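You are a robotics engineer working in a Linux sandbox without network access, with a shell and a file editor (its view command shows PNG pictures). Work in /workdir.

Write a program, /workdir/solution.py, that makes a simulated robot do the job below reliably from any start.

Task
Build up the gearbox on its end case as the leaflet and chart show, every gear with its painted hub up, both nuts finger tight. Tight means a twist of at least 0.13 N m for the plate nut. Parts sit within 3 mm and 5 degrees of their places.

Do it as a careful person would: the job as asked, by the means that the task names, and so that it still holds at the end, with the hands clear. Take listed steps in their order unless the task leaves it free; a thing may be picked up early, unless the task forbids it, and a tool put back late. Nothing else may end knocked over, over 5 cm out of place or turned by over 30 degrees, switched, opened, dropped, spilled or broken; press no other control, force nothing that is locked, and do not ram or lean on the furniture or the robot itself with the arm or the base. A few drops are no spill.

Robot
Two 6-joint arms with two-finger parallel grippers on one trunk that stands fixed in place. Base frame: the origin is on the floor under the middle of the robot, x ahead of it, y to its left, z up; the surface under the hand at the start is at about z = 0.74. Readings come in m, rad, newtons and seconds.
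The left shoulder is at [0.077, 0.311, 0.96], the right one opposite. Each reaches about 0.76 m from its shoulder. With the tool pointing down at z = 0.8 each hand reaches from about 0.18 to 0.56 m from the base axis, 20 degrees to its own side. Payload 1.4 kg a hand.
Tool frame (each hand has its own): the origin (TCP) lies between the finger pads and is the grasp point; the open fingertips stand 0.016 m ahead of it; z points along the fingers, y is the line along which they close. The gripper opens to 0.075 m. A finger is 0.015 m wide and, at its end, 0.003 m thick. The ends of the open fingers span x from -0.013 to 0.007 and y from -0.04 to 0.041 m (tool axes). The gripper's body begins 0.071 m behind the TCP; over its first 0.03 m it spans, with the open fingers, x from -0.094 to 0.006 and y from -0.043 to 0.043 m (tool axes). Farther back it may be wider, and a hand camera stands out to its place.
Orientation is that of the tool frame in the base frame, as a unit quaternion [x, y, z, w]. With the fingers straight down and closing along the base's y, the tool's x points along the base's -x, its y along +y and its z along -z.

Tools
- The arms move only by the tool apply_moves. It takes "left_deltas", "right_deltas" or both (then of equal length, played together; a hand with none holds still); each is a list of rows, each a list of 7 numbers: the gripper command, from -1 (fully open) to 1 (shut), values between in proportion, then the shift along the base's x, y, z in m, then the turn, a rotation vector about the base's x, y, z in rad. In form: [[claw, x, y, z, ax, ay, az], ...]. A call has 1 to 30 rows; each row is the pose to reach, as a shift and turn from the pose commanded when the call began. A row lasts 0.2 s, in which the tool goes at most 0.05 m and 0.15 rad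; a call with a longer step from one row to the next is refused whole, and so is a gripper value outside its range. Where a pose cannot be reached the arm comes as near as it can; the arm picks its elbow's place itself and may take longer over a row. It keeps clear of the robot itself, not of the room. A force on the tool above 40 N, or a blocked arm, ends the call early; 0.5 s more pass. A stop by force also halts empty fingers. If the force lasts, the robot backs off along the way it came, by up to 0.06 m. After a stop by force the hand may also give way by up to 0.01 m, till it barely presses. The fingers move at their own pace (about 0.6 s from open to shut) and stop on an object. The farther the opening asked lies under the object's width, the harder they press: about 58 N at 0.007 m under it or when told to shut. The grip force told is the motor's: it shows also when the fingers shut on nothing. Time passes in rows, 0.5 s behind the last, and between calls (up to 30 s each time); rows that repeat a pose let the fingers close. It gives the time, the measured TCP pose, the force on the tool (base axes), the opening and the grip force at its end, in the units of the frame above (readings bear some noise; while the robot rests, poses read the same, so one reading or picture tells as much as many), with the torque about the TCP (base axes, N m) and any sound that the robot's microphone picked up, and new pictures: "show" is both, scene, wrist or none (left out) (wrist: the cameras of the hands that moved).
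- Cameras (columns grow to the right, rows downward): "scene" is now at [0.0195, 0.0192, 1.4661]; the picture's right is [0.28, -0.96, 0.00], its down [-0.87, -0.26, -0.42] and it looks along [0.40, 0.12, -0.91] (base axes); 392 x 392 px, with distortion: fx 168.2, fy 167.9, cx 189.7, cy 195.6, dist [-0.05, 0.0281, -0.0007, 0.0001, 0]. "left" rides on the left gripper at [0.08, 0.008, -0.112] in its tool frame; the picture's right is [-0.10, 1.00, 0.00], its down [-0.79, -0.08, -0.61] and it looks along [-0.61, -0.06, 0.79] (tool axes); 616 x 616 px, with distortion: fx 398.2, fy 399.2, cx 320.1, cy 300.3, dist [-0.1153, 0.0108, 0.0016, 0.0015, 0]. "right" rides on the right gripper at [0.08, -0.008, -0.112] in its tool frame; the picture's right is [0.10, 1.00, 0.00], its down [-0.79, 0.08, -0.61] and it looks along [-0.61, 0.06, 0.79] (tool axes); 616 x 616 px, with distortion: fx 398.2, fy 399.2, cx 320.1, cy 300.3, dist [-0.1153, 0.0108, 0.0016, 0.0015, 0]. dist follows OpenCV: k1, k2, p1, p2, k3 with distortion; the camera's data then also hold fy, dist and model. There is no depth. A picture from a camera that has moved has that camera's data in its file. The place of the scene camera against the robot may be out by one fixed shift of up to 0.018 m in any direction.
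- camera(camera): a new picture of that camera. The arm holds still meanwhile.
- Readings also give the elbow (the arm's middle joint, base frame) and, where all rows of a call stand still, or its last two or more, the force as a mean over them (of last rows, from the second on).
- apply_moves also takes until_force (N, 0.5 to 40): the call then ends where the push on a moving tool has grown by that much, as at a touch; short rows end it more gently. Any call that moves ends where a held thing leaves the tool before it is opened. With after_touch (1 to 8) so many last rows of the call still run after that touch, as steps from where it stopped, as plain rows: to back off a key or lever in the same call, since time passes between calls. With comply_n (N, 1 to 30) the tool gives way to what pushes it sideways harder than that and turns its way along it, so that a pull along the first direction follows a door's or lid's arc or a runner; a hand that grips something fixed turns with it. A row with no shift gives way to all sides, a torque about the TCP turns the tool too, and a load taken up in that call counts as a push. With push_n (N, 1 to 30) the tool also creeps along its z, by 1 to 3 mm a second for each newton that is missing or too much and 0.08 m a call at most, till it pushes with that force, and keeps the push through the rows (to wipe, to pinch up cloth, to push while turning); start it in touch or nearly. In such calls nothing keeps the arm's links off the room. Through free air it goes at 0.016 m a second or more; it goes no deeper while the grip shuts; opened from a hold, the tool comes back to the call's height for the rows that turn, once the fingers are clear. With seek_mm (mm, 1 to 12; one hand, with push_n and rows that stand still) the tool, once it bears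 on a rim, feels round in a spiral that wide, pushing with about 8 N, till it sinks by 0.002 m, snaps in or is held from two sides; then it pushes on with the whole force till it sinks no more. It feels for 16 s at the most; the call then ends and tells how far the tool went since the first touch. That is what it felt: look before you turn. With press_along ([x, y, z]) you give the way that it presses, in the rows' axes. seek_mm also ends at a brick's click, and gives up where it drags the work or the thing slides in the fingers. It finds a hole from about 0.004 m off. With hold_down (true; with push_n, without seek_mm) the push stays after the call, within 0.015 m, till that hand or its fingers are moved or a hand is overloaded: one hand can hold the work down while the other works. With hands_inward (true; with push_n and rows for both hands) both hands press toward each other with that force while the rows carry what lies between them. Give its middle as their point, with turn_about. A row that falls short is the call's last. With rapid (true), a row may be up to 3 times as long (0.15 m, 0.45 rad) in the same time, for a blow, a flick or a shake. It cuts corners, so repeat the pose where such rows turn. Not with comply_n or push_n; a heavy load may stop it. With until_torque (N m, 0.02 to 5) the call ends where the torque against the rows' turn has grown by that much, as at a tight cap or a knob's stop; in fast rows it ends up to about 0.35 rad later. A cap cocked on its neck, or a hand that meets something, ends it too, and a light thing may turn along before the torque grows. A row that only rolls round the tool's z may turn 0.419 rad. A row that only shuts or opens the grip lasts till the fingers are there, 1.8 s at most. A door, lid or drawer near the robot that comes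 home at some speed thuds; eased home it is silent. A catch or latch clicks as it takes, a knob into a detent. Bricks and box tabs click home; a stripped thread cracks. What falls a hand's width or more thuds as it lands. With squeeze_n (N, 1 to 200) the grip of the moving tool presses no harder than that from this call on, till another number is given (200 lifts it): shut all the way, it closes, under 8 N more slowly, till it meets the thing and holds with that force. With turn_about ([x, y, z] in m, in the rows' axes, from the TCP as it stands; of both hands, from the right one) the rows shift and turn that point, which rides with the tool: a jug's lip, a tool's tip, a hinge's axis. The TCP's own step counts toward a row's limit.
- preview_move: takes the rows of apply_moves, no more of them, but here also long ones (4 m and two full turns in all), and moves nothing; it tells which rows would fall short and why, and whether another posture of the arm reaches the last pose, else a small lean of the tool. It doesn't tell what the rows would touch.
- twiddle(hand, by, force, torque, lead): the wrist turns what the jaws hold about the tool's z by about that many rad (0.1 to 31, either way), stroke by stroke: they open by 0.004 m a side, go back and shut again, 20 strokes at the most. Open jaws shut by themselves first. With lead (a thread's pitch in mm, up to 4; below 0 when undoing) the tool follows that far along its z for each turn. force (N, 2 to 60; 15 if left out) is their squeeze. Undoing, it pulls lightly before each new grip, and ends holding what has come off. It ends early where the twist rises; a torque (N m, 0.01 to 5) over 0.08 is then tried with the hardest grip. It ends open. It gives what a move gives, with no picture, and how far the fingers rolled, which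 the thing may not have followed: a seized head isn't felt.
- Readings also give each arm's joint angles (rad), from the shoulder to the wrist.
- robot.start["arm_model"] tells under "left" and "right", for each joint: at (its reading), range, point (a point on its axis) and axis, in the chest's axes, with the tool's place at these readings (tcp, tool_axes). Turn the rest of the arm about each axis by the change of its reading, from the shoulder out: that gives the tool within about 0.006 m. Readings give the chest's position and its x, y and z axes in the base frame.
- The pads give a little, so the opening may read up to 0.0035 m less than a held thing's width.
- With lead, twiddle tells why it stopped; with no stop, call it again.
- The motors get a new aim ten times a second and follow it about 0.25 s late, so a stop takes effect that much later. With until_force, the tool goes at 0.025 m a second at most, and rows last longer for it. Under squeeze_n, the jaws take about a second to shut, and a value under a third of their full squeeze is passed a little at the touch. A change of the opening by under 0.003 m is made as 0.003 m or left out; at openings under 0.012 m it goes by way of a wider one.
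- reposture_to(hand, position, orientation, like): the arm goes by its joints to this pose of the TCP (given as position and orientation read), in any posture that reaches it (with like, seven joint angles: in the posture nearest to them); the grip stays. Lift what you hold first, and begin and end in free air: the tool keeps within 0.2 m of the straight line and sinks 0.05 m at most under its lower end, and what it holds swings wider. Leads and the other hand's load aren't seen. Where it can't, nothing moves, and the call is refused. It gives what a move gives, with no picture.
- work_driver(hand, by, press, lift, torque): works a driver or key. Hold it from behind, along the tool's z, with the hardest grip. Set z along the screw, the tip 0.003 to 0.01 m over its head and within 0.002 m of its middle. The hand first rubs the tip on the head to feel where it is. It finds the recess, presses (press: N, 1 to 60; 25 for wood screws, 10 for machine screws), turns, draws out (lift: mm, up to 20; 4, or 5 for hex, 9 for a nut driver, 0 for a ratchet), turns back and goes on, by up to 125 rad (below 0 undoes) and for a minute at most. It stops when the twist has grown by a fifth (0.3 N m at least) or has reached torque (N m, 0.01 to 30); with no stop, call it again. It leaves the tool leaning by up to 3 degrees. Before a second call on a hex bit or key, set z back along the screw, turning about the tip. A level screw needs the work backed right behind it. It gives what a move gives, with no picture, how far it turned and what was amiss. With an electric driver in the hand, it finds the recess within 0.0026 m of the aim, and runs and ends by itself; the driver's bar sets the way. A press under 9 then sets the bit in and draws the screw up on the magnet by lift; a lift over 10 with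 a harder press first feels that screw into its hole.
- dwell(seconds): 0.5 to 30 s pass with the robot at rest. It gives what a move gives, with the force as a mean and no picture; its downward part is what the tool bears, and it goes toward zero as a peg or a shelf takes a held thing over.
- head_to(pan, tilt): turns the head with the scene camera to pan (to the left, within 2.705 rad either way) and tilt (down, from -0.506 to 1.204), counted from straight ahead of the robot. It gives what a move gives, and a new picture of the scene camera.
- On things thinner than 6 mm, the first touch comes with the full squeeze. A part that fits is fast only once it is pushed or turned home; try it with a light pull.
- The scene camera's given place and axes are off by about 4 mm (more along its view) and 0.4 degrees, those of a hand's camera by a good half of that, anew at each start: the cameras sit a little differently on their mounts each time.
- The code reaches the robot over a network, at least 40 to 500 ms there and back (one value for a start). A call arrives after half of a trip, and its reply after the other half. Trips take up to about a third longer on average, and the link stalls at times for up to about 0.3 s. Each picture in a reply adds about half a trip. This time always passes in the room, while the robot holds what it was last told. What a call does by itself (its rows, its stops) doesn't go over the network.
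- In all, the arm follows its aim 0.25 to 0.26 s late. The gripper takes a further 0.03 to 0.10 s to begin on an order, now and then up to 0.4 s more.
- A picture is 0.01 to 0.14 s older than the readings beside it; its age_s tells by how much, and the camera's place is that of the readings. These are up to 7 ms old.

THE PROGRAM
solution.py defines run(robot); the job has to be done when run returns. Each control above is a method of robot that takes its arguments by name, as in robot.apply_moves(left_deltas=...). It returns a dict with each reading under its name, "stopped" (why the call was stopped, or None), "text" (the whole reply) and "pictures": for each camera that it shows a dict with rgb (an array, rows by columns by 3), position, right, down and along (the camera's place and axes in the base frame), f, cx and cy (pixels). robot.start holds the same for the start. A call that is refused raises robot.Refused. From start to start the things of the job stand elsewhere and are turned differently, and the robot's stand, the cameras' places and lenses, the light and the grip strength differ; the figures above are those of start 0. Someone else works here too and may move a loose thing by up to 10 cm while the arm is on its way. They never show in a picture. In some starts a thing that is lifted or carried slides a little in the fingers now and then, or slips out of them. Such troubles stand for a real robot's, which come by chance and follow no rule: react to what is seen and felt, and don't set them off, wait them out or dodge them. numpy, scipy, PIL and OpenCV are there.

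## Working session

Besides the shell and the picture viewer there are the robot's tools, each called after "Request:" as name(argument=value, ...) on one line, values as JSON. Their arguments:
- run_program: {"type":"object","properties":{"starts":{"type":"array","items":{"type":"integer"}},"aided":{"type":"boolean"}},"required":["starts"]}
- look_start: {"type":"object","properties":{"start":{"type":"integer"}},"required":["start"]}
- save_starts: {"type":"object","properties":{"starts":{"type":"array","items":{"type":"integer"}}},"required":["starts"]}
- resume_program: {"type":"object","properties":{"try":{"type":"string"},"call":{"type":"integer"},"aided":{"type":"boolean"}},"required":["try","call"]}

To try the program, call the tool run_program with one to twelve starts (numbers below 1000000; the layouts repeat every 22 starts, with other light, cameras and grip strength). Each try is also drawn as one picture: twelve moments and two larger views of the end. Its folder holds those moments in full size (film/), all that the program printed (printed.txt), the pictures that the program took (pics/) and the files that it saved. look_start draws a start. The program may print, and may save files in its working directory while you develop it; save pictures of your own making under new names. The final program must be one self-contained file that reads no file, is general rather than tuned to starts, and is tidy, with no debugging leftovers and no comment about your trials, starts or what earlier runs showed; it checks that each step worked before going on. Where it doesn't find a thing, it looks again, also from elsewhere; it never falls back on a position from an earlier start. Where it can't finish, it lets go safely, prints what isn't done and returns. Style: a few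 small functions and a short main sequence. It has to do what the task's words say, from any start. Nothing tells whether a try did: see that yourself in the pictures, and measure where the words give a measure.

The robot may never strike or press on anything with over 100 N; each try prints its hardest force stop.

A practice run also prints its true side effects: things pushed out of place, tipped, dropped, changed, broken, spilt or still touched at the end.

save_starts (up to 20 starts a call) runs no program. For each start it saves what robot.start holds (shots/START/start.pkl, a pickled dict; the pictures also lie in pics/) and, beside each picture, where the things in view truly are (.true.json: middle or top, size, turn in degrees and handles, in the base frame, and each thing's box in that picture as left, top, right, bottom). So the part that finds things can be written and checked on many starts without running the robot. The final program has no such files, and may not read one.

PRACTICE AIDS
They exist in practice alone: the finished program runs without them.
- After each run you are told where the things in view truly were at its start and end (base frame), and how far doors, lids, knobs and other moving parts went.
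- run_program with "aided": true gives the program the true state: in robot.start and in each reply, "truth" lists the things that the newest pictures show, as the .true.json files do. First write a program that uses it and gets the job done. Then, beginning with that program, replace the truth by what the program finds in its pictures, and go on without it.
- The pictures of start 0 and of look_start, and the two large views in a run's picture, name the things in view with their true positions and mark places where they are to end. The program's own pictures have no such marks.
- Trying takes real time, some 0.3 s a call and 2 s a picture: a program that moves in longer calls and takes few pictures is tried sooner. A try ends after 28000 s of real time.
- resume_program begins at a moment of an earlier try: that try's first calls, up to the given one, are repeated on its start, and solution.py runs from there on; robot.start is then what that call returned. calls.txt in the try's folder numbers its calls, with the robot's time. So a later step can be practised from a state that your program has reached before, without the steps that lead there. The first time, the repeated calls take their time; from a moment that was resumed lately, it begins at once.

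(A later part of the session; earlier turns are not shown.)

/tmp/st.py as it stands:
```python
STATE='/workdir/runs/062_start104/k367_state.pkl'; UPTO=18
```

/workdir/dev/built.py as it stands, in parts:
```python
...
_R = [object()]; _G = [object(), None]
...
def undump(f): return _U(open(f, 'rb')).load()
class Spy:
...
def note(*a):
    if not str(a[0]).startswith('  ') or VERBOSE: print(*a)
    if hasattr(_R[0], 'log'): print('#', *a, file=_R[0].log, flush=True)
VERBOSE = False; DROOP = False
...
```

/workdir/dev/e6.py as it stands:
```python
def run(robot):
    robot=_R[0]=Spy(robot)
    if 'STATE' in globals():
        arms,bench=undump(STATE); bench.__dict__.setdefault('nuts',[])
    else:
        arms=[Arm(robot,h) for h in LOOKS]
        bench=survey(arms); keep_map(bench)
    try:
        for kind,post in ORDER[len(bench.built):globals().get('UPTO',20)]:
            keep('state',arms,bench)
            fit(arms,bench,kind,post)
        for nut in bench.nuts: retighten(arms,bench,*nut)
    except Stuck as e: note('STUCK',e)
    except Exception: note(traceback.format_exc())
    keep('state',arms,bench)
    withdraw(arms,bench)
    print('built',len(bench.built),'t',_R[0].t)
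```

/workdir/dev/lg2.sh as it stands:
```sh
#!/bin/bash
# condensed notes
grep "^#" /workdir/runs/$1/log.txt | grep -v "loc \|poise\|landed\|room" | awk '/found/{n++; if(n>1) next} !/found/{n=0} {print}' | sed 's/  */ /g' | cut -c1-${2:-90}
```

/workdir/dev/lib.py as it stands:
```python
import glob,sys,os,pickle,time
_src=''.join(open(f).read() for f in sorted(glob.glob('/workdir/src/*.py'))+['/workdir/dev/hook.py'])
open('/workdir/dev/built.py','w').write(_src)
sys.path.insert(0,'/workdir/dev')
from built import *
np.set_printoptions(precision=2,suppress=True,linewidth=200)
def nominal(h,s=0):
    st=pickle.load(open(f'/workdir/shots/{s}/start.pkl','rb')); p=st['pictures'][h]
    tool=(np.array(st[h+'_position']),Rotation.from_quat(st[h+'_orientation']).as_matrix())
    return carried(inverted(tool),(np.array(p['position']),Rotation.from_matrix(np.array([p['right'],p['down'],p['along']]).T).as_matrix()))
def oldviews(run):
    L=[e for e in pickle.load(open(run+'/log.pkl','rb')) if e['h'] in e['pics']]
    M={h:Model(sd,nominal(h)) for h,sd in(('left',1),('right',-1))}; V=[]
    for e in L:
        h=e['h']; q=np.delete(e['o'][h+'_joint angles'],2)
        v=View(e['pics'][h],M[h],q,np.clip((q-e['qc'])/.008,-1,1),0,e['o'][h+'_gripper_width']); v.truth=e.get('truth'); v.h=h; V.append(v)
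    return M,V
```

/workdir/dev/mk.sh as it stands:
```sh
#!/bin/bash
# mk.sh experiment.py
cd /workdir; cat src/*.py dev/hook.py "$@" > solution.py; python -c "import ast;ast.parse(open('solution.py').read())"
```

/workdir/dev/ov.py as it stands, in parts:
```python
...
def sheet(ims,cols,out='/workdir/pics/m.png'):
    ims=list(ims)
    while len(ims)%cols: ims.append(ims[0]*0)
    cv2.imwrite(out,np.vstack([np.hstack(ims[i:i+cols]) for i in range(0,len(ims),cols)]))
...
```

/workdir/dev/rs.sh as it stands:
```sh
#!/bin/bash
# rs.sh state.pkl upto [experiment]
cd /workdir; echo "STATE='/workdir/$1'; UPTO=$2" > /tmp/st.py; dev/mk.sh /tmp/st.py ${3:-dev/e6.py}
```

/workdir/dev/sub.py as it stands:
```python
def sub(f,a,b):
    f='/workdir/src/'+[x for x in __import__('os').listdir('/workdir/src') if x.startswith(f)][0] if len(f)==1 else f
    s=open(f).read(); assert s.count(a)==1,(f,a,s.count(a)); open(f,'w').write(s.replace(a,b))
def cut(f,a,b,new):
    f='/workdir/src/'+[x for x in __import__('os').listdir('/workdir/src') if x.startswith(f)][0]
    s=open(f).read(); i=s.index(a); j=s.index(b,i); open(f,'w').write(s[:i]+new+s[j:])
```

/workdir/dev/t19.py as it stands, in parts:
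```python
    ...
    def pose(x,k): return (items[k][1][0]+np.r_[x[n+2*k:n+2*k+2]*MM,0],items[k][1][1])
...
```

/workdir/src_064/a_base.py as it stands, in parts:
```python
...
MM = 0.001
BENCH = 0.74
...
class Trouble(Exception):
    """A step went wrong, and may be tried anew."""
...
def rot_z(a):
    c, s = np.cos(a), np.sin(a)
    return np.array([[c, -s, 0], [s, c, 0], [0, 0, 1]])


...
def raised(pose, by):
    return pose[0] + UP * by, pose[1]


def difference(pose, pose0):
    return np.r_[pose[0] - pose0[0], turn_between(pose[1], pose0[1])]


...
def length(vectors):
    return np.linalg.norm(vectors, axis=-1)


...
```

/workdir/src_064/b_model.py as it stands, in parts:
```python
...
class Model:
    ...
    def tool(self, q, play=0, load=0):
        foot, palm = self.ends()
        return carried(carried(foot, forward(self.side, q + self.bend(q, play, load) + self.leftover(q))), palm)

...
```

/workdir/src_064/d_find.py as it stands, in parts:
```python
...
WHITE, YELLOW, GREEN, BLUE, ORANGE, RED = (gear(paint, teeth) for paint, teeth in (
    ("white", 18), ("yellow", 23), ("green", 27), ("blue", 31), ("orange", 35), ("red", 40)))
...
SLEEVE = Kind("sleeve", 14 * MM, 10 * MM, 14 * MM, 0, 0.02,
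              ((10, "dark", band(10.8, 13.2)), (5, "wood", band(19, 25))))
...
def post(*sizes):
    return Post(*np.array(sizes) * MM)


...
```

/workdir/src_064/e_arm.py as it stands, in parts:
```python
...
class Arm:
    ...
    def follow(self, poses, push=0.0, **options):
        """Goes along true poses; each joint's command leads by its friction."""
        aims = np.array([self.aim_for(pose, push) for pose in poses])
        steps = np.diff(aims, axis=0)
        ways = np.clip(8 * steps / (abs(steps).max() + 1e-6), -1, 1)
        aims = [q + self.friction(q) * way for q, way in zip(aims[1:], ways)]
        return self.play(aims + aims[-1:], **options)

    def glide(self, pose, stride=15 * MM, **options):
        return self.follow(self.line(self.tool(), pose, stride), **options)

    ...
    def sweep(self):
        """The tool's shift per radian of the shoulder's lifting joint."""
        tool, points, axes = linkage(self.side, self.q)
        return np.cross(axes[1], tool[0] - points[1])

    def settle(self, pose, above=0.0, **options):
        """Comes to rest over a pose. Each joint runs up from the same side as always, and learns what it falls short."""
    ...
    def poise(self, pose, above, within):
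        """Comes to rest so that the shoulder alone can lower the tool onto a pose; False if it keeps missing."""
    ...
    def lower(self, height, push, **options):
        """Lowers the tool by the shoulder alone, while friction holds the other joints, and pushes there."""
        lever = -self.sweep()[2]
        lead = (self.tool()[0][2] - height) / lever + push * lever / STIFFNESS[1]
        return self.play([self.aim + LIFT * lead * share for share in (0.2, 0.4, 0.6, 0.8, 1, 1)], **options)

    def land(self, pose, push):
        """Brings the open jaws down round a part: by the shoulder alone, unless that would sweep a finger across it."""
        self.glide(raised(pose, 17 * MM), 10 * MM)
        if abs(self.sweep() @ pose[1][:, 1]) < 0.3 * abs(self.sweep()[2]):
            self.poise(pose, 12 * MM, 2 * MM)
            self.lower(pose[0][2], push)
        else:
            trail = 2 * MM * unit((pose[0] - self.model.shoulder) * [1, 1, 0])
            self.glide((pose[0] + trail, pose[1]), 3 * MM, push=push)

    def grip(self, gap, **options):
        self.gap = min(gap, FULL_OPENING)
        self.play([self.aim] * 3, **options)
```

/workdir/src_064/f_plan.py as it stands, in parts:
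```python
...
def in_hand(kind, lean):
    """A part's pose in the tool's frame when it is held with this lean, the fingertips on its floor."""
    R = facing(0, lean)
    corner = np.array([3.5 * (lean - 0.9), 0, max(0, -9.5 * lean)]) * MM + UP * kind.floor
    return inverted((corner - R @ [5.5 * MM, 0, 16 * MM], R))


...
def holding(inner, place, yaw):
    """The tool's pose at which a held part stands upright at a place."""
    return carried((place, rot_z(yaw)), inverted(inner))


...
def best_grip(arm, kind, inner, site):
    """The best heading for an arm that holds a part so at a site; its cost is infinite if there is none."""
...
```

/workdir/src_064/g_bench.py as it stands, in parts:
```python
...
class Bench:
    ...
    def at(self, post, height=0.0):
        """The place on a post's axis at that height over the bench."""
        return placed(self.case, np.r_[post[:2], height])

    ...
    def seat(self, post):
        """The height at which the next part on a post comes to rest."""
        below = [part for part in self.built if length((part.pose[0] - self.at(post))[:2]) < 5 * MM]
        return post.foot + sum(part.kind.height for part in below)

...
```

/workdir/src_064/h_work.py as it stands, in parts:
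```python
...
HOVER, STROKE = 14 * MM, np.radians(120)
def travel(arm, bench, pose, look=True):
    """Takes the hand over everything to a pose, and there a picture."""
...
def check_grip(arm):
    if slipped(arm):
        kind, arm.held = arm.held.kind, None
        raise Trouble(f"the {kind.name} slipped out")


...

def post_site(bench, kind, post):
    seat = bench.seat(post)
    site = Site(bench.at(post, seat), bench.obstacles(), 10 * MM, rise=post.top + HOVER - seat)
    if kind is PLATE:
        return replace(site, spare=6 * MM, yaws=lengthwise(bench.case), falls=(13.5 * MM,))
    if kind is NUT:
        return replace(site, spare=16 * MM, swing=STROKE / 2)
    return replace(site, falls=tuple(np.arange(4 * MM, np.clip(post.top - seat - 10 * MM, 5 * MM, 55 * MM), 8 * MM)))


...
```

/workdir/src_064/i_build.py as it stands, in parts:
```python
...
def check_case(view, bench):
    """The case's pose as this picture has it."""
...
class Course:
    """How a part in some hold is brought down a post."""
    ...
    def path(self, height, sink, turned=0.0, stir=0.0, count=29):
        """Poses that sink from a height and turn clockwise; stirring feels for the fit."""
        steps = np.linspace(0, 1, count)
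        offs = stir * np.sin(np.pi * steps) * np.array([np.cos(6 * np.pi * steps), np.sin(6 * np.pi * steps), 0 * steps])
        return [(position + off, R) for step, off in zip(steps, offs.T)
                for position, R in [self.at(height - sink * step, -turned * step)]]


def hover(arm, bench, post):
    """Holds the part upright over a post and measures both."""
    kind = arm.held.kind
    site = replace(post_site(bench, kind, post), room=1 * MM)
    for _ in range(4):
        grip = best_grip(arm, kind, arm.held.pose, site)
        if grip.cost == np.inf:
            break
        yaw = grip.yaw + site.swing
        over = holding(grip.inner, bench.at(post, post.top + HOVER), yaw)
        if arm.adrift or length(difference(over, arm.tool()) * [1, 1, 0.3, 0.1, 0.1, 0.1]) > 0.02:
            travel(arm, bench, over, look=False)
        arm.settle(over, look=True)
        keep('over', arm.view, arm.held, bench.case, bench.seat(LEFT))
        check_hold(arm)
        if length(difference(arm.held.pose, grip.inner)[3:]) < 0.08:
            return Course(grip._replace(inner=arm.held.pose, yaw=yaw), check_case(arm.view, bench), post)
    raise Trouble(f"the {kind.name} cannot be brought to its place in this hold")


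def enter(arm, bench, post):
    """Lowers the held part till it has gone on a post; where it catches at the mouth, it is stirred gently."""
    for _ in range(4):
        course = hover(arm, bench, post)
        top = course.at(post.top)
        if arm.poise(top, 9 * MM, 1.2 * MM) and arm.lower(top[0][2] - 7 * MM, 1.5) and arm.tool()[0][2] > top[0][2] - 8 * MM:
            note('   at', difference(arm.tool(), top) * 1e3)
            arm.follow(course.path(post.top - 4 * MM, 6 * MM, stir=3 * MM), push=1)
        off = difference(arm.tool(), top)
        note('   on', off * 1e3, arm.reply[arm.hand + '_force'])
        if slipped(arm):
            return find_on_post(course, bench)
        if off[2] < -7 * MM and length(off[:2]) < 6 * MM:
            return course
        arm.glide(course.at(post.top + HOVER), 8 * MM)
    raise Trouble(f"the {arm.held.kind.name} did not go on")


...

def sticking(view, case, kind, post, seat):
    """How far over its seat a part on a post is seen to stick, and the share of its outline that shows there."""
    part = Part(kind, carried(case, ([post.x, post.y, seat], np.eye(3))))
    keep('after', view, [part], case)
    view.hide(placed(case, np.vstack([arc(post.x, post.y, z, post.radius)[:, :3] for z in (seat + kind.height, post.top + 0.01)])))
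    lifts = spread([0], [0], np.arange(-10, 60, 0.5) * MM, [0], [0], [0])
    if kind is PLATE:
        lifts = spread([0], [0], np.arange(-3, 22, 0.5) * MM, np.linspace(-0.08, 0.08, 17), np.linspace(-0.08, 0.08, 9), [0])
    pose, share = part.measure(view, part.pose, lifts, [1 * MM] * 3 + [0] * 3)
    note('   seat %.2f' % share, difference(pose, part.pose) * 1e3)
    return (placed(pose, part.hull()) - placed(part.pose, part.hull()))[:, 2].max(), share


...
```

```bash
cd /workdir/dev && python - <<'E'
from sub import *
cut('i','def enter(arm','def sticking','''def lower_onto(arm, bench, post):
    """Lowers the held part till it has gone on a post; where it catches at the mouth, it is stirred gently."""
    for _ in range(4):
        course = hover(arm, bench, post)
        top = course.at(post.top)
        if arm.poise(top, 9 * MM, 1.2 * MM) and arm.lower(top[0][2] - 7 * MM, 1.5) and arm.tool()[0][2] > top[0][2] - 8 * MM:
            note('   at', difference(arm.tool(), top) * 1e3)
            arm.follow(course.path(post.top - 4 * MM, 6 * MM, stir=3 * MM), push=1)
        off = difference(arm.tool(), top)
        note('   on', off * 1e3, arm.reply[arm.hand + '_force'])
        check_grip(arm)
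        if off[2] < -7 * MM and length(off[:2]) < 6 * MM:
            return course
        arm.glide(course.at(post.top + HOVER), 8 * MM)
    raise Trouble(f"the {arm.held.kind.name} did not go on")


def enter(arm, bench, post):
    """Gets the held part onto a post. If it slips out near there, a look tells whether it has dropped on by itself."""
    kind = arm.held.kind
    course = Course(best_grip(arm, kind, arm.held.pose, post_site(bench, kind, post, 1 * MM)), bench.case, post)
    try:
        return lower_onto(arm, bench, post)
    except Trouble:
        if arm.held or length((arm.tool()[0] - bench.at(post))[:2]) > 60 * MM:
            raise
    travel(arm, bench, course.at(post.top + 2 * HOVER), look=False)
    arm.gap = 2 * kind.neck + 6 * MM
    arm.settle(course.at(post.top + 2 * HOVER), look=True)
    course.case = check_case(arm.view, bench)
    high, share = sticking(arm.view, course.case, kind, post, bench.seat(post))
    if high < -5 * MM or share < (0.3 if kind is WHITE else 0.5):
        raise Trouble(f"the {kind.name} slipped out")
    return course


''')
sub('i','site = replace(post_site(bench, kind, post), room=1 * MM)','site = post_site(bench, kind, post, 1 * MM)')
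sub('h','def post_site(bench, kind, post):','def post_site(bench, kind, post, room=3 * MM):')
sub('h','rise=post.top + HOVER - seat)','rise=post.top + HOVER - seat, room=room)')
cut('e','    def land(self','    def grip','''    def land(self, pose, push):
        """Brings the open jaws down round a part: by the shoulder alone, as far as that sweeps no finger across it."""
        self.glide(raised(pose, 17 * MM), 10 * MM)
        if abs(self.sweep() @ pose[1][:, 1]) < 0.3 * abs(self.sweep()[2]):
            self.poise(pose, 12 * MM, 2 * MM)
        else:
            self.glide(raised(pose, 1.5 * MM), 3 * MM)
        self.lower(pose[0][2], push)

''')
E
cat > e15.py <<'E'
def run(robot):
    global VERBOSE
    robot=_R[0]=Spy(robot)
    arms,bench=undump(STATE); arm=arms[0]; arm.gap=.04
    for x,y,yaw,lean in ((.28,.37,55,25),(.30,.42,60,25),(.26,.32,45,25),(.33,.5,-10,30),(.42,.5,75,20),(.27,.4,-30,35)):
        low=holding(in_hand(SLEEVE,np.radians(lean)),np.array([x,y,BENCH]),np.radians(yaw)); out=[]
        for how in 'old','new','old','new':
            travel(arm,bench,raised(low,.04),look=how=='old')
            if how=='old': arm.glide(raised(low,.017),.01); arm.glide(low,.003,push=1)
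            else: arm.land(low,1)
            out.append(difference(arm.tool(),low)[:3]@rot_z(np.radians(yaw))*1e3)
        print(x,y,yaw,'%.2f'%(abs(arm.sweep()@low[1][:,1])/abs(arm.sweep()[2])),*out)
E
cd ..; ls runs/064_start114/*state.pkl | sed -n 16,17p; ls runs/064_start107/*state.pkl | sed -n 9,11p; dev/rs.sh $(ls runs/064_start114/*state.pkl | sed -n 16p) 18 dev/e15.py
```

```text
runs/064_start114/k286_state.pkl
runs/064_start114/k299_state.pkl
runs/064_start107/k130_state.pkl
runs/064_start107/k143_state.pkl
runs/064_start107/k175_state.pkl
```

Request:
resume_program(try="064_start114", call=286)

```text
start 114: the program crashed; ended at 851 s after 28 calls; force stops 1, the hardest at 40 N; side effects: none; picture: runs/065_start114/film.png
truly, at the start (base frame, m): eighteen tooth gear middle [0.67, 0.36, 0.75], turned 179.0 degrees; forty tooth gear middle [0.593, 0.623, 0.75], turned 120.0 degrees; twenty-three tooth gear middle [0.403, 0.645, 0.75], turned -18.0 degrees; spacer sleeve middle [0.306, 0.113, 0.745], turned 47.0 degrees; twenty-three tooth gear middle [0.3, 0.371, 0.75], turned 53.0 degrees; thirty-five tooth gear middle [0.334, 0.507, 0.75], turned 138.0 degrees; spacer sleeve middle [0.517, -0.2, 0.745], turned -11.0 degrees; twenty-seven tooth gear middle [0.324, 0.642, 0.75], turned 81.0 degrees; thirty-one tooth gear middle [0.451, 0.489, 0.75], turned 84.0 degrees; spacer sleeve middle [0.378, -0.09, 0.745], turned -139.0 degrees; synchro hub middle [0.314, -0.201, 0.745], turned -173.0 degrees; thirty-one tooth gear middle [0.594, 0.247, 0.75], turned 168.0 degrees; twenty-seven tooth gear middle [0.501, 0.388, 0.75], turned -104.0 degrees; sealed bearing middle [0.342, -0.28, 0.746], turned -89.0 degrees;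 sealed bearing middle [0.443, -0.094, 0.746], turned -126.0 degrees; bearing plate middle [0.482, 0.023, 0.745], turned 0.0 degrees
truly, at the end (base frame, m): forty tooth gear middle [0.45, 0.18, 0.78], turned 101.0 degrees; twenty-three tooth gear middle [0.415, 0.259, 0.78], turned -64.0 degrees; twenty-three tooth gear middle [0.45, 0.239, 0.81], turned -13.0 degrees; thirty-five tooth gear middle [0.45, 0.18, 0.81], turned 99.0 degrees; twenty-seven tooth gear middle [0.45, 0.239, 0.84], turned -4.0 degrees; thirty-one tooth gear middle [0.45, 0.181, 0.84], turned 48.0 degrees; thirty-one tooth gear middle [0.45, 0.239, 0.87], turned -173.0 degrees; twenty-seven tooth gear middle [0.45, 0.181, 0.87], turned -134.0 degrees; sealed bearing middle [0.342, -0.28, 0.746], turned -89.0 degrees; sealed bearing middle [0.443, -0.094, 0.746], turned -126.0 degrees; bearing plate middle [0.482, 0.023, 0.745], turned 0.0 degrees; plate nut middle [0.287, -0.112, 0.747], turned 92.0 degrees; plate nut middle [0.665, -0.006, 0.747], turned 88.0 degrees
0.28 0.37 55 0.62 [-5.2  1.  -0.3] [-1.9  0.1 -0.3] [-3.5  1.8 -0.2] [-2.   0.4 -0.4]
0.3 0.42 60 0.47 [-4.2  2.2 -0.4] [-0.7  0.5 -0.1] [-4.6  3.5 -0.6] [-0.9  0.6 -0.2]
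Traceback (most recent call last):
  File "solution.py", line 2006, in run
    travel(arm,bench,raised(low,.04),look=how=='old')
    ~~~~~~^^^^^^^^^^^^^^^^^^^^^^^^^^^^^^^^^^^^^^^^^^^
  File "solution.py", line 1384, in travel
    raise Trouble(f"the {arm.hand} arm has no free way")
<run_path>.Trouble: the left arm has no free way
```

```bash
cd /workdir && dev/rs.sh runs/064_start107/k175_state.pkl 11
```

```text
(no output)
```

Request:
resume_program(try="064_start107", call=175)

```text
start 107: the program ran to its end; ended at 627 s after 64 calls; force stops 0; side effects: none; picture: runs/066_start107/film.png
truly, at the start (base frame, m): eighteen tooth gear middle [0.524, 0.38, 0.75], turned -89.0 degrees; twenty-three tooth gear middle [0.396, 0.602, 0.75], turned -66.0 degrees; spacer sleeve middle [0.523, -0.068, 0.745], turned 99.0 degrees; synchro hub middle [0.584, -0.175, 0.745], turned 110.0 degrees; twenty-three tooth gear middle [0.304, 0.401, 0.75], turned -11.0 degrees; thirty-five tooth gear middle [0.291, 0.492, 0.75], turned 34.0 degrees; spacer sleeve middle [0.585, -0.336, 0.745], turned -15.0 degrees; spacer sleeve middle [0.25, -0.267, 0.745], turned 133.0 degrees; twenty-seven tooth gear middle [0.303, 0.597, 0.75], turned 81.0 degrees; thirty-one tooth gear middle [0.425, 0.495, 0.75], turned 103.0 degrees; spacer sleeve middle [0.516, -0.014, 0.745], turned -86.0 degrees; synchro hub middle [0.566, 0.092, 0.745], turned 4.0 degrees; thirty-one tooth gear middle [0.552, 0.307, 0.75], turned -8.0 degrees; twenty-seven tooth gear middle [0.439, 0.399, 0.75], turned -176.0 degrees; sealed bearing middle [0.33, -0.128, 0.746], turned -148.0 degrees; sealed bearing middle [0.35, -0.244, 0.746], turned -26.0 degrees
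truly, at the end (base frame, m): eighteen tooth gear middle [0.4, 0.238, 0.78], turned -126.0 degrees; forty tooth gear middle [0.4, 0.181, 0.78], turned 16.0 degrees; twenty-three tooth gear middle [0.365, 0.259, 0.78], turned -105.0 degrees; synchro hub middle [0.584, -0.175, 0.745], turned 110.0 degrees; twenty-three tooth gear middle [0.4, 0.239, 0.81], turned -49.0 degrees; thirty-five tooth gear middle [0.4, 0.18, 0.81], turned -9.0 degrees; spacer sleeve middle [0.25, -0.267, 0.745], turned 133.0 degrees; twenty-seven tooth gear middle [0.4, 0.238, 0.84], turned 9.0 degrees; thirty-one tooth gear middle [0.635, 0.271, 0.75], turned 179.0 degrees; synchro hub middle [0.4, 0.181, 0.795], turned -60.0 degrees; thirty-one tooth gear middle [0.4, 0.181, 0.84], turned 3.0 degrees; twenty-seven tooth gear middle [0.439, 0.399, 0.75], turned -176.0 degrees; sealed bearing middle [0.33, -0.128, 0.746], turned -148.0 degrees; sealed bearing middle [0.35, -0.244, 0.746], turned -26.0 degrees; bearing plate middle [0.326, 0.03, 0.745], turned 177.0 degrees; plate nut middle [0.397, -0.185, 0.747], turned 4.0 degrees
  ! 8 stopped in row 9 (left hand): the held thing left the tool; the commanded pose is now the 
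Trying again: the blue gear slipped out
  ! 43 stopped in row 10 (left hand): the held thing left the tool; the commanded pose is now the
Trying again: the green gear slipped out
built 11 t 626.6
```

```bash
cd /workdir && dev/lg2.sh 066_start107 | head -12; ls runs/066_start107/*after.pkl; python dev/ov.py 1 200 2 $(ls runs/066_start107/*after.pkl | head -1)
```

```text
# > blue gear left True cost 0.2 [25. 26.] [443.9 487.2]
# see 0.97 blue gear [ 0.1 -0.1 -0.4 -0. 0. 0. ]
# down [ 1.4 0.8 0.6 -3.4 -2.1 -0.6] width 28.8 [-3.6, -2.4, 3.8]
# case 0.83 [-0.9 1. 0.9 2.7 1.7 -0.9]
# seat 0.06 [-0.4 -0.7 -0.2 0. -0. -0. ]
# Trying again: the blue gear slipped out
# found upset blue gear 0.33 [648.7 256.6 740. ]
# > blue gear left True cost 0.3 [ 25. -15.4] [566.5 296.8]
# see 1.00 blue gear [ 0.5 -0.6 -0.2 0. 0. 0. ]
# down [ 1.3 -2.4 0.9 -4.2 -1. -1. ] width 29.1 [-3.9, 0.0, 2.8]
# held 0.95 [ 0.5 -0.1 0.1 2.4 3.3 -1.1]
# case 0.82 [-1.5 0.3 1.4 2.1 2.6 -0.9]
runs/066_start107/k012_after.pkl
runs/066_start107/k035_after.pkl
runs/066_start107/k062_after.pkl
```

View /workdir/pics/m.png

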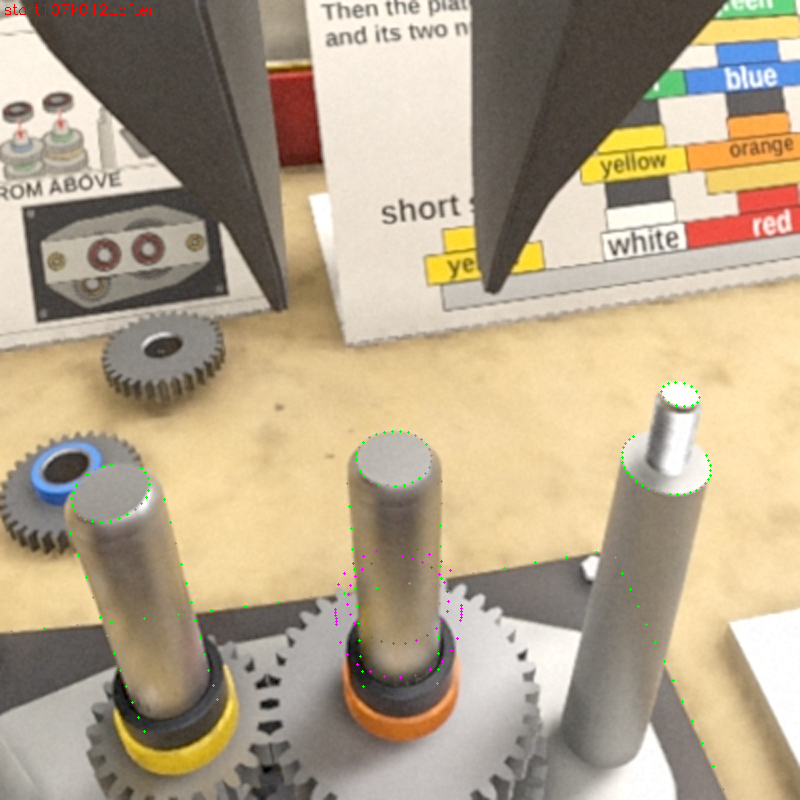

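```bash
cd /workdir && ls runs/066_start107/*state.pkl; tail -2 runs/066_start107/calls.txt | cut -c1-100; dev/rs.sh $(ls runs/066_start107/*state.pkl | tail -1) 15
```

```text
runs/066_start107/k000_state.pkl
runs/066_start107/k036_state.pkl
runs/066_start107/k063_state.pkl
238 623.6 s apply_moves
239 626.6 s apply_moves
```

Request:
resume_program(try="066_start107", call=238)

```text
start 107: the program ran to its end; ended at 1453 s after 282 calls; force stops 1, the hardest at 40 N; side effects: gb gear21 is still touched; picture: runs/067_start107/film.png
truly, at the start (base frame, m): eighteen tooth gear middle [0.524, 0.38, 0.75], turned -89.0 degrees; twenty-three tooth gear middle [0.396, 0.602, 0.75], turned -66.0 degrees; spacer sleeve middle [0.523, -0.068, 0.745], turned 99.0 degrees; synchro hub middle [0.584, -0.175, 0.745], turned 110.0 degrees; twenty-three tooth gear middle [0.304, 0.401, 0.75], turned -11.0 degrees; thirty-five tooth gear middle [0.291, 0.492, 0.75], turned 34.0 degrees; spacer sleeve middle [0.585, -0.336, 0.745], turned -15.0 degrees; spacer sleeve middle [0.25, -0.267, 0.745], turned 133.0 degrees; twenty-seven tooth gear middle [0.303, 0.597, 0.75], turned 81.0 degrees; thirty-one tooth gear middle [0.425, 0.495, 0.75], turned 103.0 degrees; spacer sleeve middle [0.516, -0.014, 0.745], turned -86.0 degrees; synchro hub middle [0.566, 0.092, 0.745], turned 4.0 degrees; thirty-one tooth gear middle [0.552, 0.307, 0.75], turned -8.0 degrees; twenty-seven tooth gear middle [0.439, 0.399, 0.75], turned -176.0 degrees; sealed bearing middle [0.33, -0.128, 0.746], turned -148.0 degrees; sealed bearing middle [0.35, -0.244, 0.746], turned -26.0 degrees
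truly, at the end (base frame, m): eighteen tooth gear middle [0.4, 0.238, 0.78], turned -126.0 degrees; forty tooth gear middle [0.4, 0.181, 0.78], turned 16.0 degrees; twenty-three tooth gear middle [0.365, 0.259, 0.78], turned -105.0 degrees; synchro hub middle [0.4, 0.181, 0.855], turned 99.0 degrees; twenty-three tooth gear middle [0.4, 0.239, 0.81], turned -49.0 degrees; thirty-five tooth gear middle [0.4, 0.181, 0.81], turned -8.0 degrees; spacer sleeve middle [0.33, -0.251, 0.754], turned 10.0 degrees; twenty-seven tooth gear middle [0.4, 0.239, 0.84], turned 15.0 degrees; thirty-one tooth gear middle [0.242, -0.336, 0.978], turned -72.0 degrees; thirty-one tooth gear middle [0.4, 0.181, 0.84], turned 3.0 degrees; twenty-seven tooth gear middle [0.439, 0.399, 0.75], turned -176.0 degrees; sealed bearing middle [0.33, -0.128, 0.746], turned -148.0 degrees; sealed bearing middle [0.364, -0.242, 0.746], turned -24.0 degrees; bearing plate middle [0.326, 0.03, 0.745], turned 177.0 degrees; plate nut middle [0.397, -0.185, 0.747], turned 4.0 degrees; plate nut middle [0.592, -0.24, 0.747], turned 171.0 degrees
Trying again: the brass hub cannot be brought to its place in this hold
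  ! 24 stopped in row 7 (left hand): the held thing left the tool; the commanded pose is now the 
Trying again: the brass hub slipped out
  ! 58 stopped in row 6 (right hand): the held thing left the tool; the commanded pose is now the
Trying again: the sleeve slipped out
Trying again: the right arm has no free way
Trying again: the sleeve is not where it seemed to be
Trying again: the sleeve is not where it seemed to be
Trying again: the sleeve is not where it seemed to be
Trying again: the sleeve is not where it seemed to be
Trying again: the sleeve is not where it seemed to be
Trying again: the sleeve is not where it seemed to be
Trying again: the sleeve is not where it seemed to be
Trying again: the sleeve is not where it seemed to be
Trying again: the sleeve is not where it seemed to be
Trying again: the sleeve is not where it seemed to be
Trying again: the sleeve is not where it seemed to be
Trying again: the sleeve is not where it seemed to be
  ! 212 stopped in row 2 (right hand): the force on the tool passed its limit at 40 N (the reading
Trying again: the sleeve was not gripped well
Trying again: the sleeve is not where it seemed to be
Trying again: the sleeve is not where it seemed to be
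Trying again: the sleeve is not where it seemed to be
Trying again: the sleeve is not where it seemed to be
Trying again: the sleeve is not where it seemed to be
Trying again: the sleeve is not where it seemed to be
Trying again: the sleeve is not where it seemed to be
Trying again: the sleeve is not where it seemed to be
Trying again: the sleeve is not where it seemed to be
Trying again: the sleeve is not where it seemed to be
Trying again: the sleeve is not where it seemed to be
Trying again: the sleeve is not where it seemed to be
Trying again: the sleeve is not where it seemed to be
STUCK the sleeve cannot be brought to its place
built 12 t 1452.5
```

```bash
cd /workdir && grep "^#" runs/067_start107/log.txt | sed -n '/sleeve slipped/,$p' | grep "found\|>\|see\|down" | sed 's/  */ /g' | cut -c1-70 | head -48; ls runs/067_start107/*see.pkl | sed -n 5,12p;  python dev/ov.py 3 100 2 $(ls runs/067_start107/*see.pkl | sed -n 6,11p)
```

```text
# found sleeve 0.58 [ 728.8 -315.6 740. ]
# > sleeve right False cost 1.3 [51. 13.7] [ 728.8 -315.6]
# found sleeve 0.85 [ 277.8 -274.3 740. ]
# > sleeve right False cost 0.5 [25. 66.7] [ 277.8 -274.3]
# see 0.45 None None
# Trying again: the sleeve is not where it seemed to be
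# found sleeve 0.35 [ 275.7 -262.2 740. ]
# > sleeve right False cost 0.4 [25. 62.4] [ 275.7 -262.2]
# see 0.45 None None
# Trying again: the sleeve is not where it seemed to be
# found sleeve 0.30 [ 278.2 -278.3 740. ]
# found sleeve 0.40 [424.9 364.9 740. ]
# > sleeve left False cost 1.2 [ 0. 40.1] [424.9 364.9]
# see 0.45 None None
# Trying again: the sleeve is not where it seemed to be
# found sleeve 0.24 [297.3 211.2 740. ]
# found sleeve 0.56 [ 278.1 -274.3 740. ]
# > sleeve right False cost 0.6 [30. 66.7] [ 278.1 -274.3]
# see 0.49 sleeve [ 3. 13.1 1.5 0. 0. -0.1]
# see 0.45 None None
# Trying again: the sleeve is not where it seemed to be
# found sleeve 0.30 [ 278.1 -278.4 740. ]
# found sleeve 0.39 [ 764. -331.4 740. ]
# > sleeve right False cost 4.5 [55. -2.6] [ 764. -331.4]
# see 0.45 None None
# Trying again: the sleeve is not where it seemed to be
# found sleeve 0.25 [470.8 60.1 740. ]
# found sleeve 0.40 [288.7 212.7 740. ]
# > sleeve right False cost 0.1 [25. 66.] [288.7 212.7]
# see 0.45 None None
# Trying again: the sleeve is not where it seemed to be
# found sleeve 0.26 [434.1 357.2 740. ]
# found sleeve 0.55 [ 278.1 -274.3 740. ]
# > sleeve right False cost 1.3 [44. 66.7] [ 278.1 -274.3]
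# see 0.45 None None
# Trying again: the sleeve is not where it seemed to be
# found sleeve 0.27 [ 275.7 -285.4 740. ]
# found sleeve 0.35 [302.1 215.9 740. ]
# > sleeve left False cost 0.4 [ 25. -49.2] [302.1 215.9]
# see 0.45 None None
# Trying again: the sleeve is not where it seemed to be
# found sleeve 0.26 [434.2 357.2 740. ]
# found sleeve 0.52 [ 710.3 -307.3 740. ]
# > sleeve right False cost 5.2 [47.5 21.9] [ 710.3 -307.3]
# see 0.45 None None
# Trying again: the sleeve is not where it seemed to be
# found sleeve 0.40 [302.5 145.1 740. ]
# > sleeve left False cost 0.5 [ 30. -47.6] [302.5 145.1]
runs/067_start107/k065_see.pkl
runs/067_start107/k068_see.pkl
runs/067_start107/k077_see.pkl
runs/067_start107/k092_see.pkl
runs/067_start107/k093_see.pkl
runs/067_start107/k105_see.pkl
runs/067_start107/k111_see.pkl
runs/067_start107/k129_see.pkl
```

View /workdir/pics/m.png

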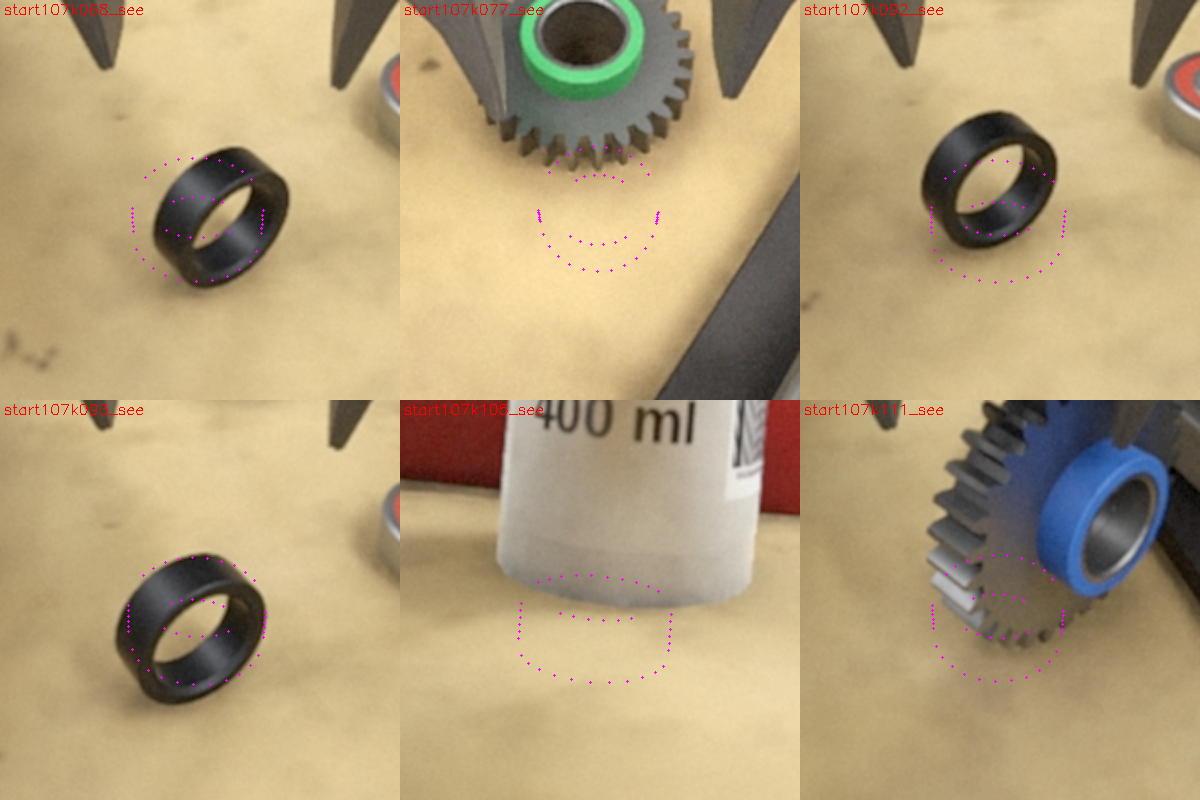

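```bash
cd /workdir && grep "^#" runs/067_start107/log.txt | sed '/sleeve slipped/,$d' | grep "found\|>\|see\|down\|stand\|Try\|seat" | sed 's/  */ /g' | cut -c1-90 | head -48; cat > /tmp/v.py <<'E'
import sys; sys.path.insert(0,'/workdir/dev')
from ov import *
import built as B; B.Grain=lambda *a:None
ims=[]
for f in sorted(glob.glob('/workdir/runs/067_start107/film/*'))[:12]: ims.append(cv2.resize(cv2.imread(f),(400,300)))
sheet(ims,3)
E
python /tmp/v.py; ls runs/067_start107/film
```

```text
# > brass hub right True cost 0.8 [35. 12.1] [ 587.3 -187.2]
# see 0.94 brass hub [ 0.6 0.3 -0.5 -0. -0. 0. ]
# down [ 0.7 1.4 -0.4 3. -1. 0.4] width 54.6 [-4.5, -1.8, 1.7]
# Trying again: the brass hub cannot be brought to its place in this hold
# stand brass hub [499.9 24.7 756.5] [24.7 36.5]
# > brass hub left True cost 0.3 [ 25. -16.7] [502.5 26.3]
# see 0.94 brass hub [ 1.1 0.3 -0.1 -0. 0. -0. ]
# down [ 0.4 1.2 -0.3 1.7 6.9 -0.2] width 54.6 [-2.0, 1.8, 1.3]
# Trying again: the brass hub slipped out
# found brass hub 0.84 [520. 14.3 740. ]
# > brass hub left True cost 0.5 [ 20. -24.3] [520. 14.3]
# see 0.95 brass hub [ 0.3 -0.4 -0.3 -0. 0. -0. ]
# down [ 1.5 -0.4 0.3 -2.7 -0. 1.5] width 54.9 [-5.4, 3.7, 0.9]
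# seat 0.22 [-0.8 -0.7 -0.5 -0. 0. 0. ]
# > sleeve right False cost 0.4 [10. 68.6] [ 250.9 -271. ]
# see 0.87 sleeve [ 1.9 0.1 -0.7 0. -0. -0. ]
# down [-3.4 -1. -0.1 -4.7 11.6 -5.7] width 26.4 [-2.5, 0.4, 4.4]
# stand sleeve [348.5 -51.5 756.6] [ 9.5 40.8]
00_465s.png
01_516s.png
02_572s.png
03_636s.png
04_710s.png
05_787s.png
06_876s.png
07_973s.png
08_1085s.png
09_1204s.png
10_1339s.png
11_1453s.png
```

View /workdir/pics/m.png

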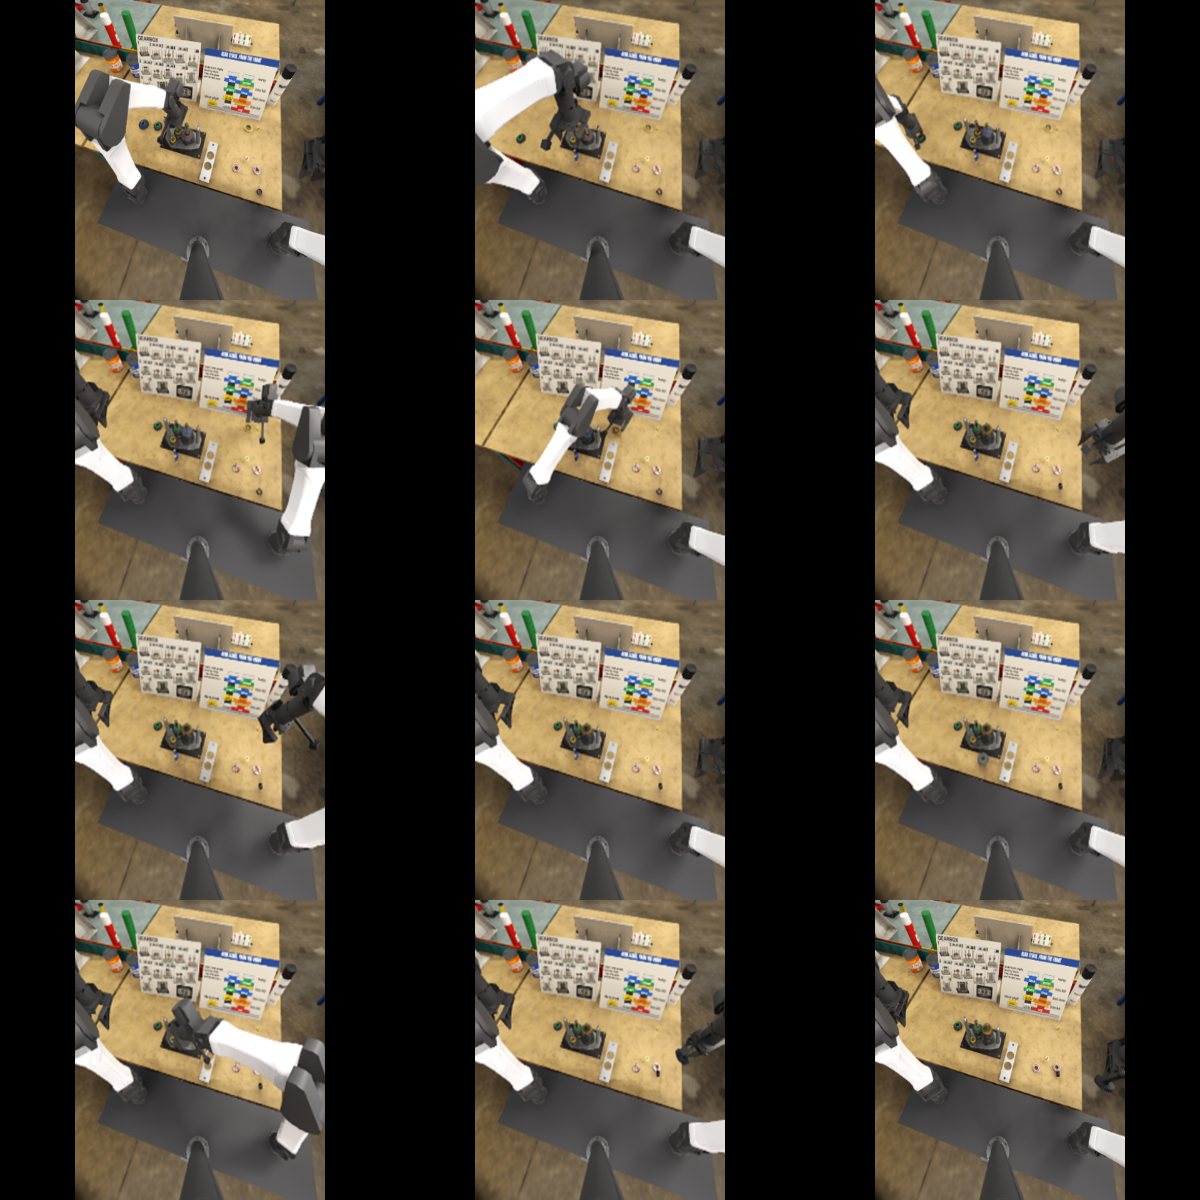

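```bash
cd /workdir && grep -n "LYING" src/*.py | cut -c1-170; cat dev/e12.py dev/e13.py | head -70
```

```text
src/d_find.py:80:LYING = {NUT: lying(NUT, 10, (-7, 0, 11.5), rot_y(1.825) @ rot_z(np.pi / 2), neck=9.5 * MM, floor=3 * MM),
src/d_find.py:87:    return [(UPSET[kind], 0), *product([LYING[kind]], np.radians(np.arange(0, 360, step)))]
src/d_find.py:341:    if kind.proper in LYING:
src/f_plan.py:20:CROSSWISE = {PLATE: 56 * MM, LYING[WHITE]: WHITE.height}
src/f_plan.py:59:    axis, (leans, ahead) = proper.pose[1][:, 2], ((-0.55, 0.95), 0) if proper.kind in LYING else ((-1.03,), 32 * MM)
src/g_bench.py:40:        step = {**dict.fromkeys([PLATE, *LYING.values()], np.pi), NUT: np.pi / 3}.get(self.kind)
src/g_bench.py:111:            lies = [(kind, 1)] + [(ways[kind], 0.7) for ways in (UPSET, LYING) if fallen and kind in ways]
src/g_bench.py:117:                    self.parts.append(Part(kind, part.pose) if kind in LYING else part)
src/h_work.py:59:    fixed = part.kind in CROSSWISE or part.kind is LYING[NUT] and room > 0
src/h_work.py:118:    for score, kind, pose in sorted(white_gear_lies(view, position), key=lambda lie: (lie[1] is LYING[WHITE], -lie[0]))[:14]:
src/h_work.py:136:        most, step = (12, 6) if guess.kind is LYING[NUT] else {NUT: (27, 6), PLATE: (3, 1)}.get(guess.sort(), (0, 1))
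src/h_work.py:204:        if part.sort() in LYING and arm.opening > 5 * MM:
src/h_work.py:231:    if kind.proper and (kind.proper in LYING or rolled(arm.held)[0] > 0.3):
def tip(arm,bench,lean,proper):
    """proper: pose of the gear in the tool frame; gives its pose on the bench at release"""
    R=facing(0,lean).T; hull=placed(proper,Part(WHITE,proper).hull())@R
    floor=min(hull[:,2].min(),(FINGER_SKIN@R)[:,2].min()-2*MM); inner=(R@[hull[:,0].mean(),0,floor],R)
    low=resting_place(arm,bench,replace(WHITE,radius=35*MM),inner,())
    travel(arm,bench,raised(low,25*MM),look=False); arm.settle(low,12*MM); arm.lower(low[0][2],1)
    P=carried(arm.tool(),proper); arm.held=None; arm.grip(48*MM); arm.glide(raised(low,40*MM))
    return P,bearing_of(carried(low,inner)[1][:,0])
def run(robot):
    robot=_R[0]=Spy(robot)
    arms=[Arm(robot,h) for h in LOOKS]
    bench=survey(arms); keep_map(bench); seed=int(bench.case[0][0]*1e5)
    try:
        part=next(p for p in bench.parts if p.kind is WHITE)
        take=min(grips(arms,WHITE,loose_site(bench,part)),key=lambda g:g.cost-20*lean_of(g.inner)); arm=take.arm
        while not arm.held: pick(bench,part,take)
        P,yaw=tip(arm,bench,-.58,arm.held.pose)
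        if seed%3:
            part=Part(LYING[WHITE],standing(placed(P,UP*6*MM),yaw),True); bench.parts.append(part)
            with suppress(Trouble,ValueError):
                while not arm.held:
                    take=min(grips([arm],part.kind,replace(loose_site(bench,part),yaws=(part.squared(yaw),))),key=lambda g:g.cost-20*lean_of(g.inner))
                    pick(bench,part,take)
                tip(arm,bench,-.58,carried(arm.held.pose,part.kind.lie)); note('FLIP',np.degrees(lean_of(take.inner)))
        note('READY',robot.n); keep('state',arms,bench)
        fit(arms,bench,WHITE,LEFT); note('DONE',robot.n)
        withdraw(arms,bench)
    except Exception: note(traceback.format_exc())
_lower=Arm.lower
def lower(self,h,push,**k):
    r=_lower(self,h+6*MM if push==1.5 else h,0.3 if push==1.5 else push,**k)
    if push==1.5:
        g=self.gap; self.grip(self.opening+8*MM); self.gap=0; note('LETGO',self.held.kind.name)
        held,self.held=self.held,None; self.glide(raised(self.tool(),12*MM)); self.held=held; self.adrift=True; return False
    return r
Arm.lower=lower
def run(robot):
    robot=_R[0]=Spy(robot)
    if 'STATE' in globals():
        arms,bench=undump(STATE); bench.__dict__.setdefault('nuts',[])
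    else:
        arms=[Arm(robot,h) for h in LOOKS]
        bench=survey(arms); keep_map(bench)
    try:
        for kind,post in ORDER[len(bench.built):globals().get('UPTO',20)]:
            keep('state',arms,bench)
            fit(arms,bench,kind,post)
        for nut in bench.nuts: retighten(arms,bench,*nut)
    except Stuck as e: note('STUCK',e)
    except Exception: note(traceback.format_exc())
    keep('state',arms,bench)
    withdraw(arms,bench)
    print('built',len(bench.built),'t',_R[0].t)
```

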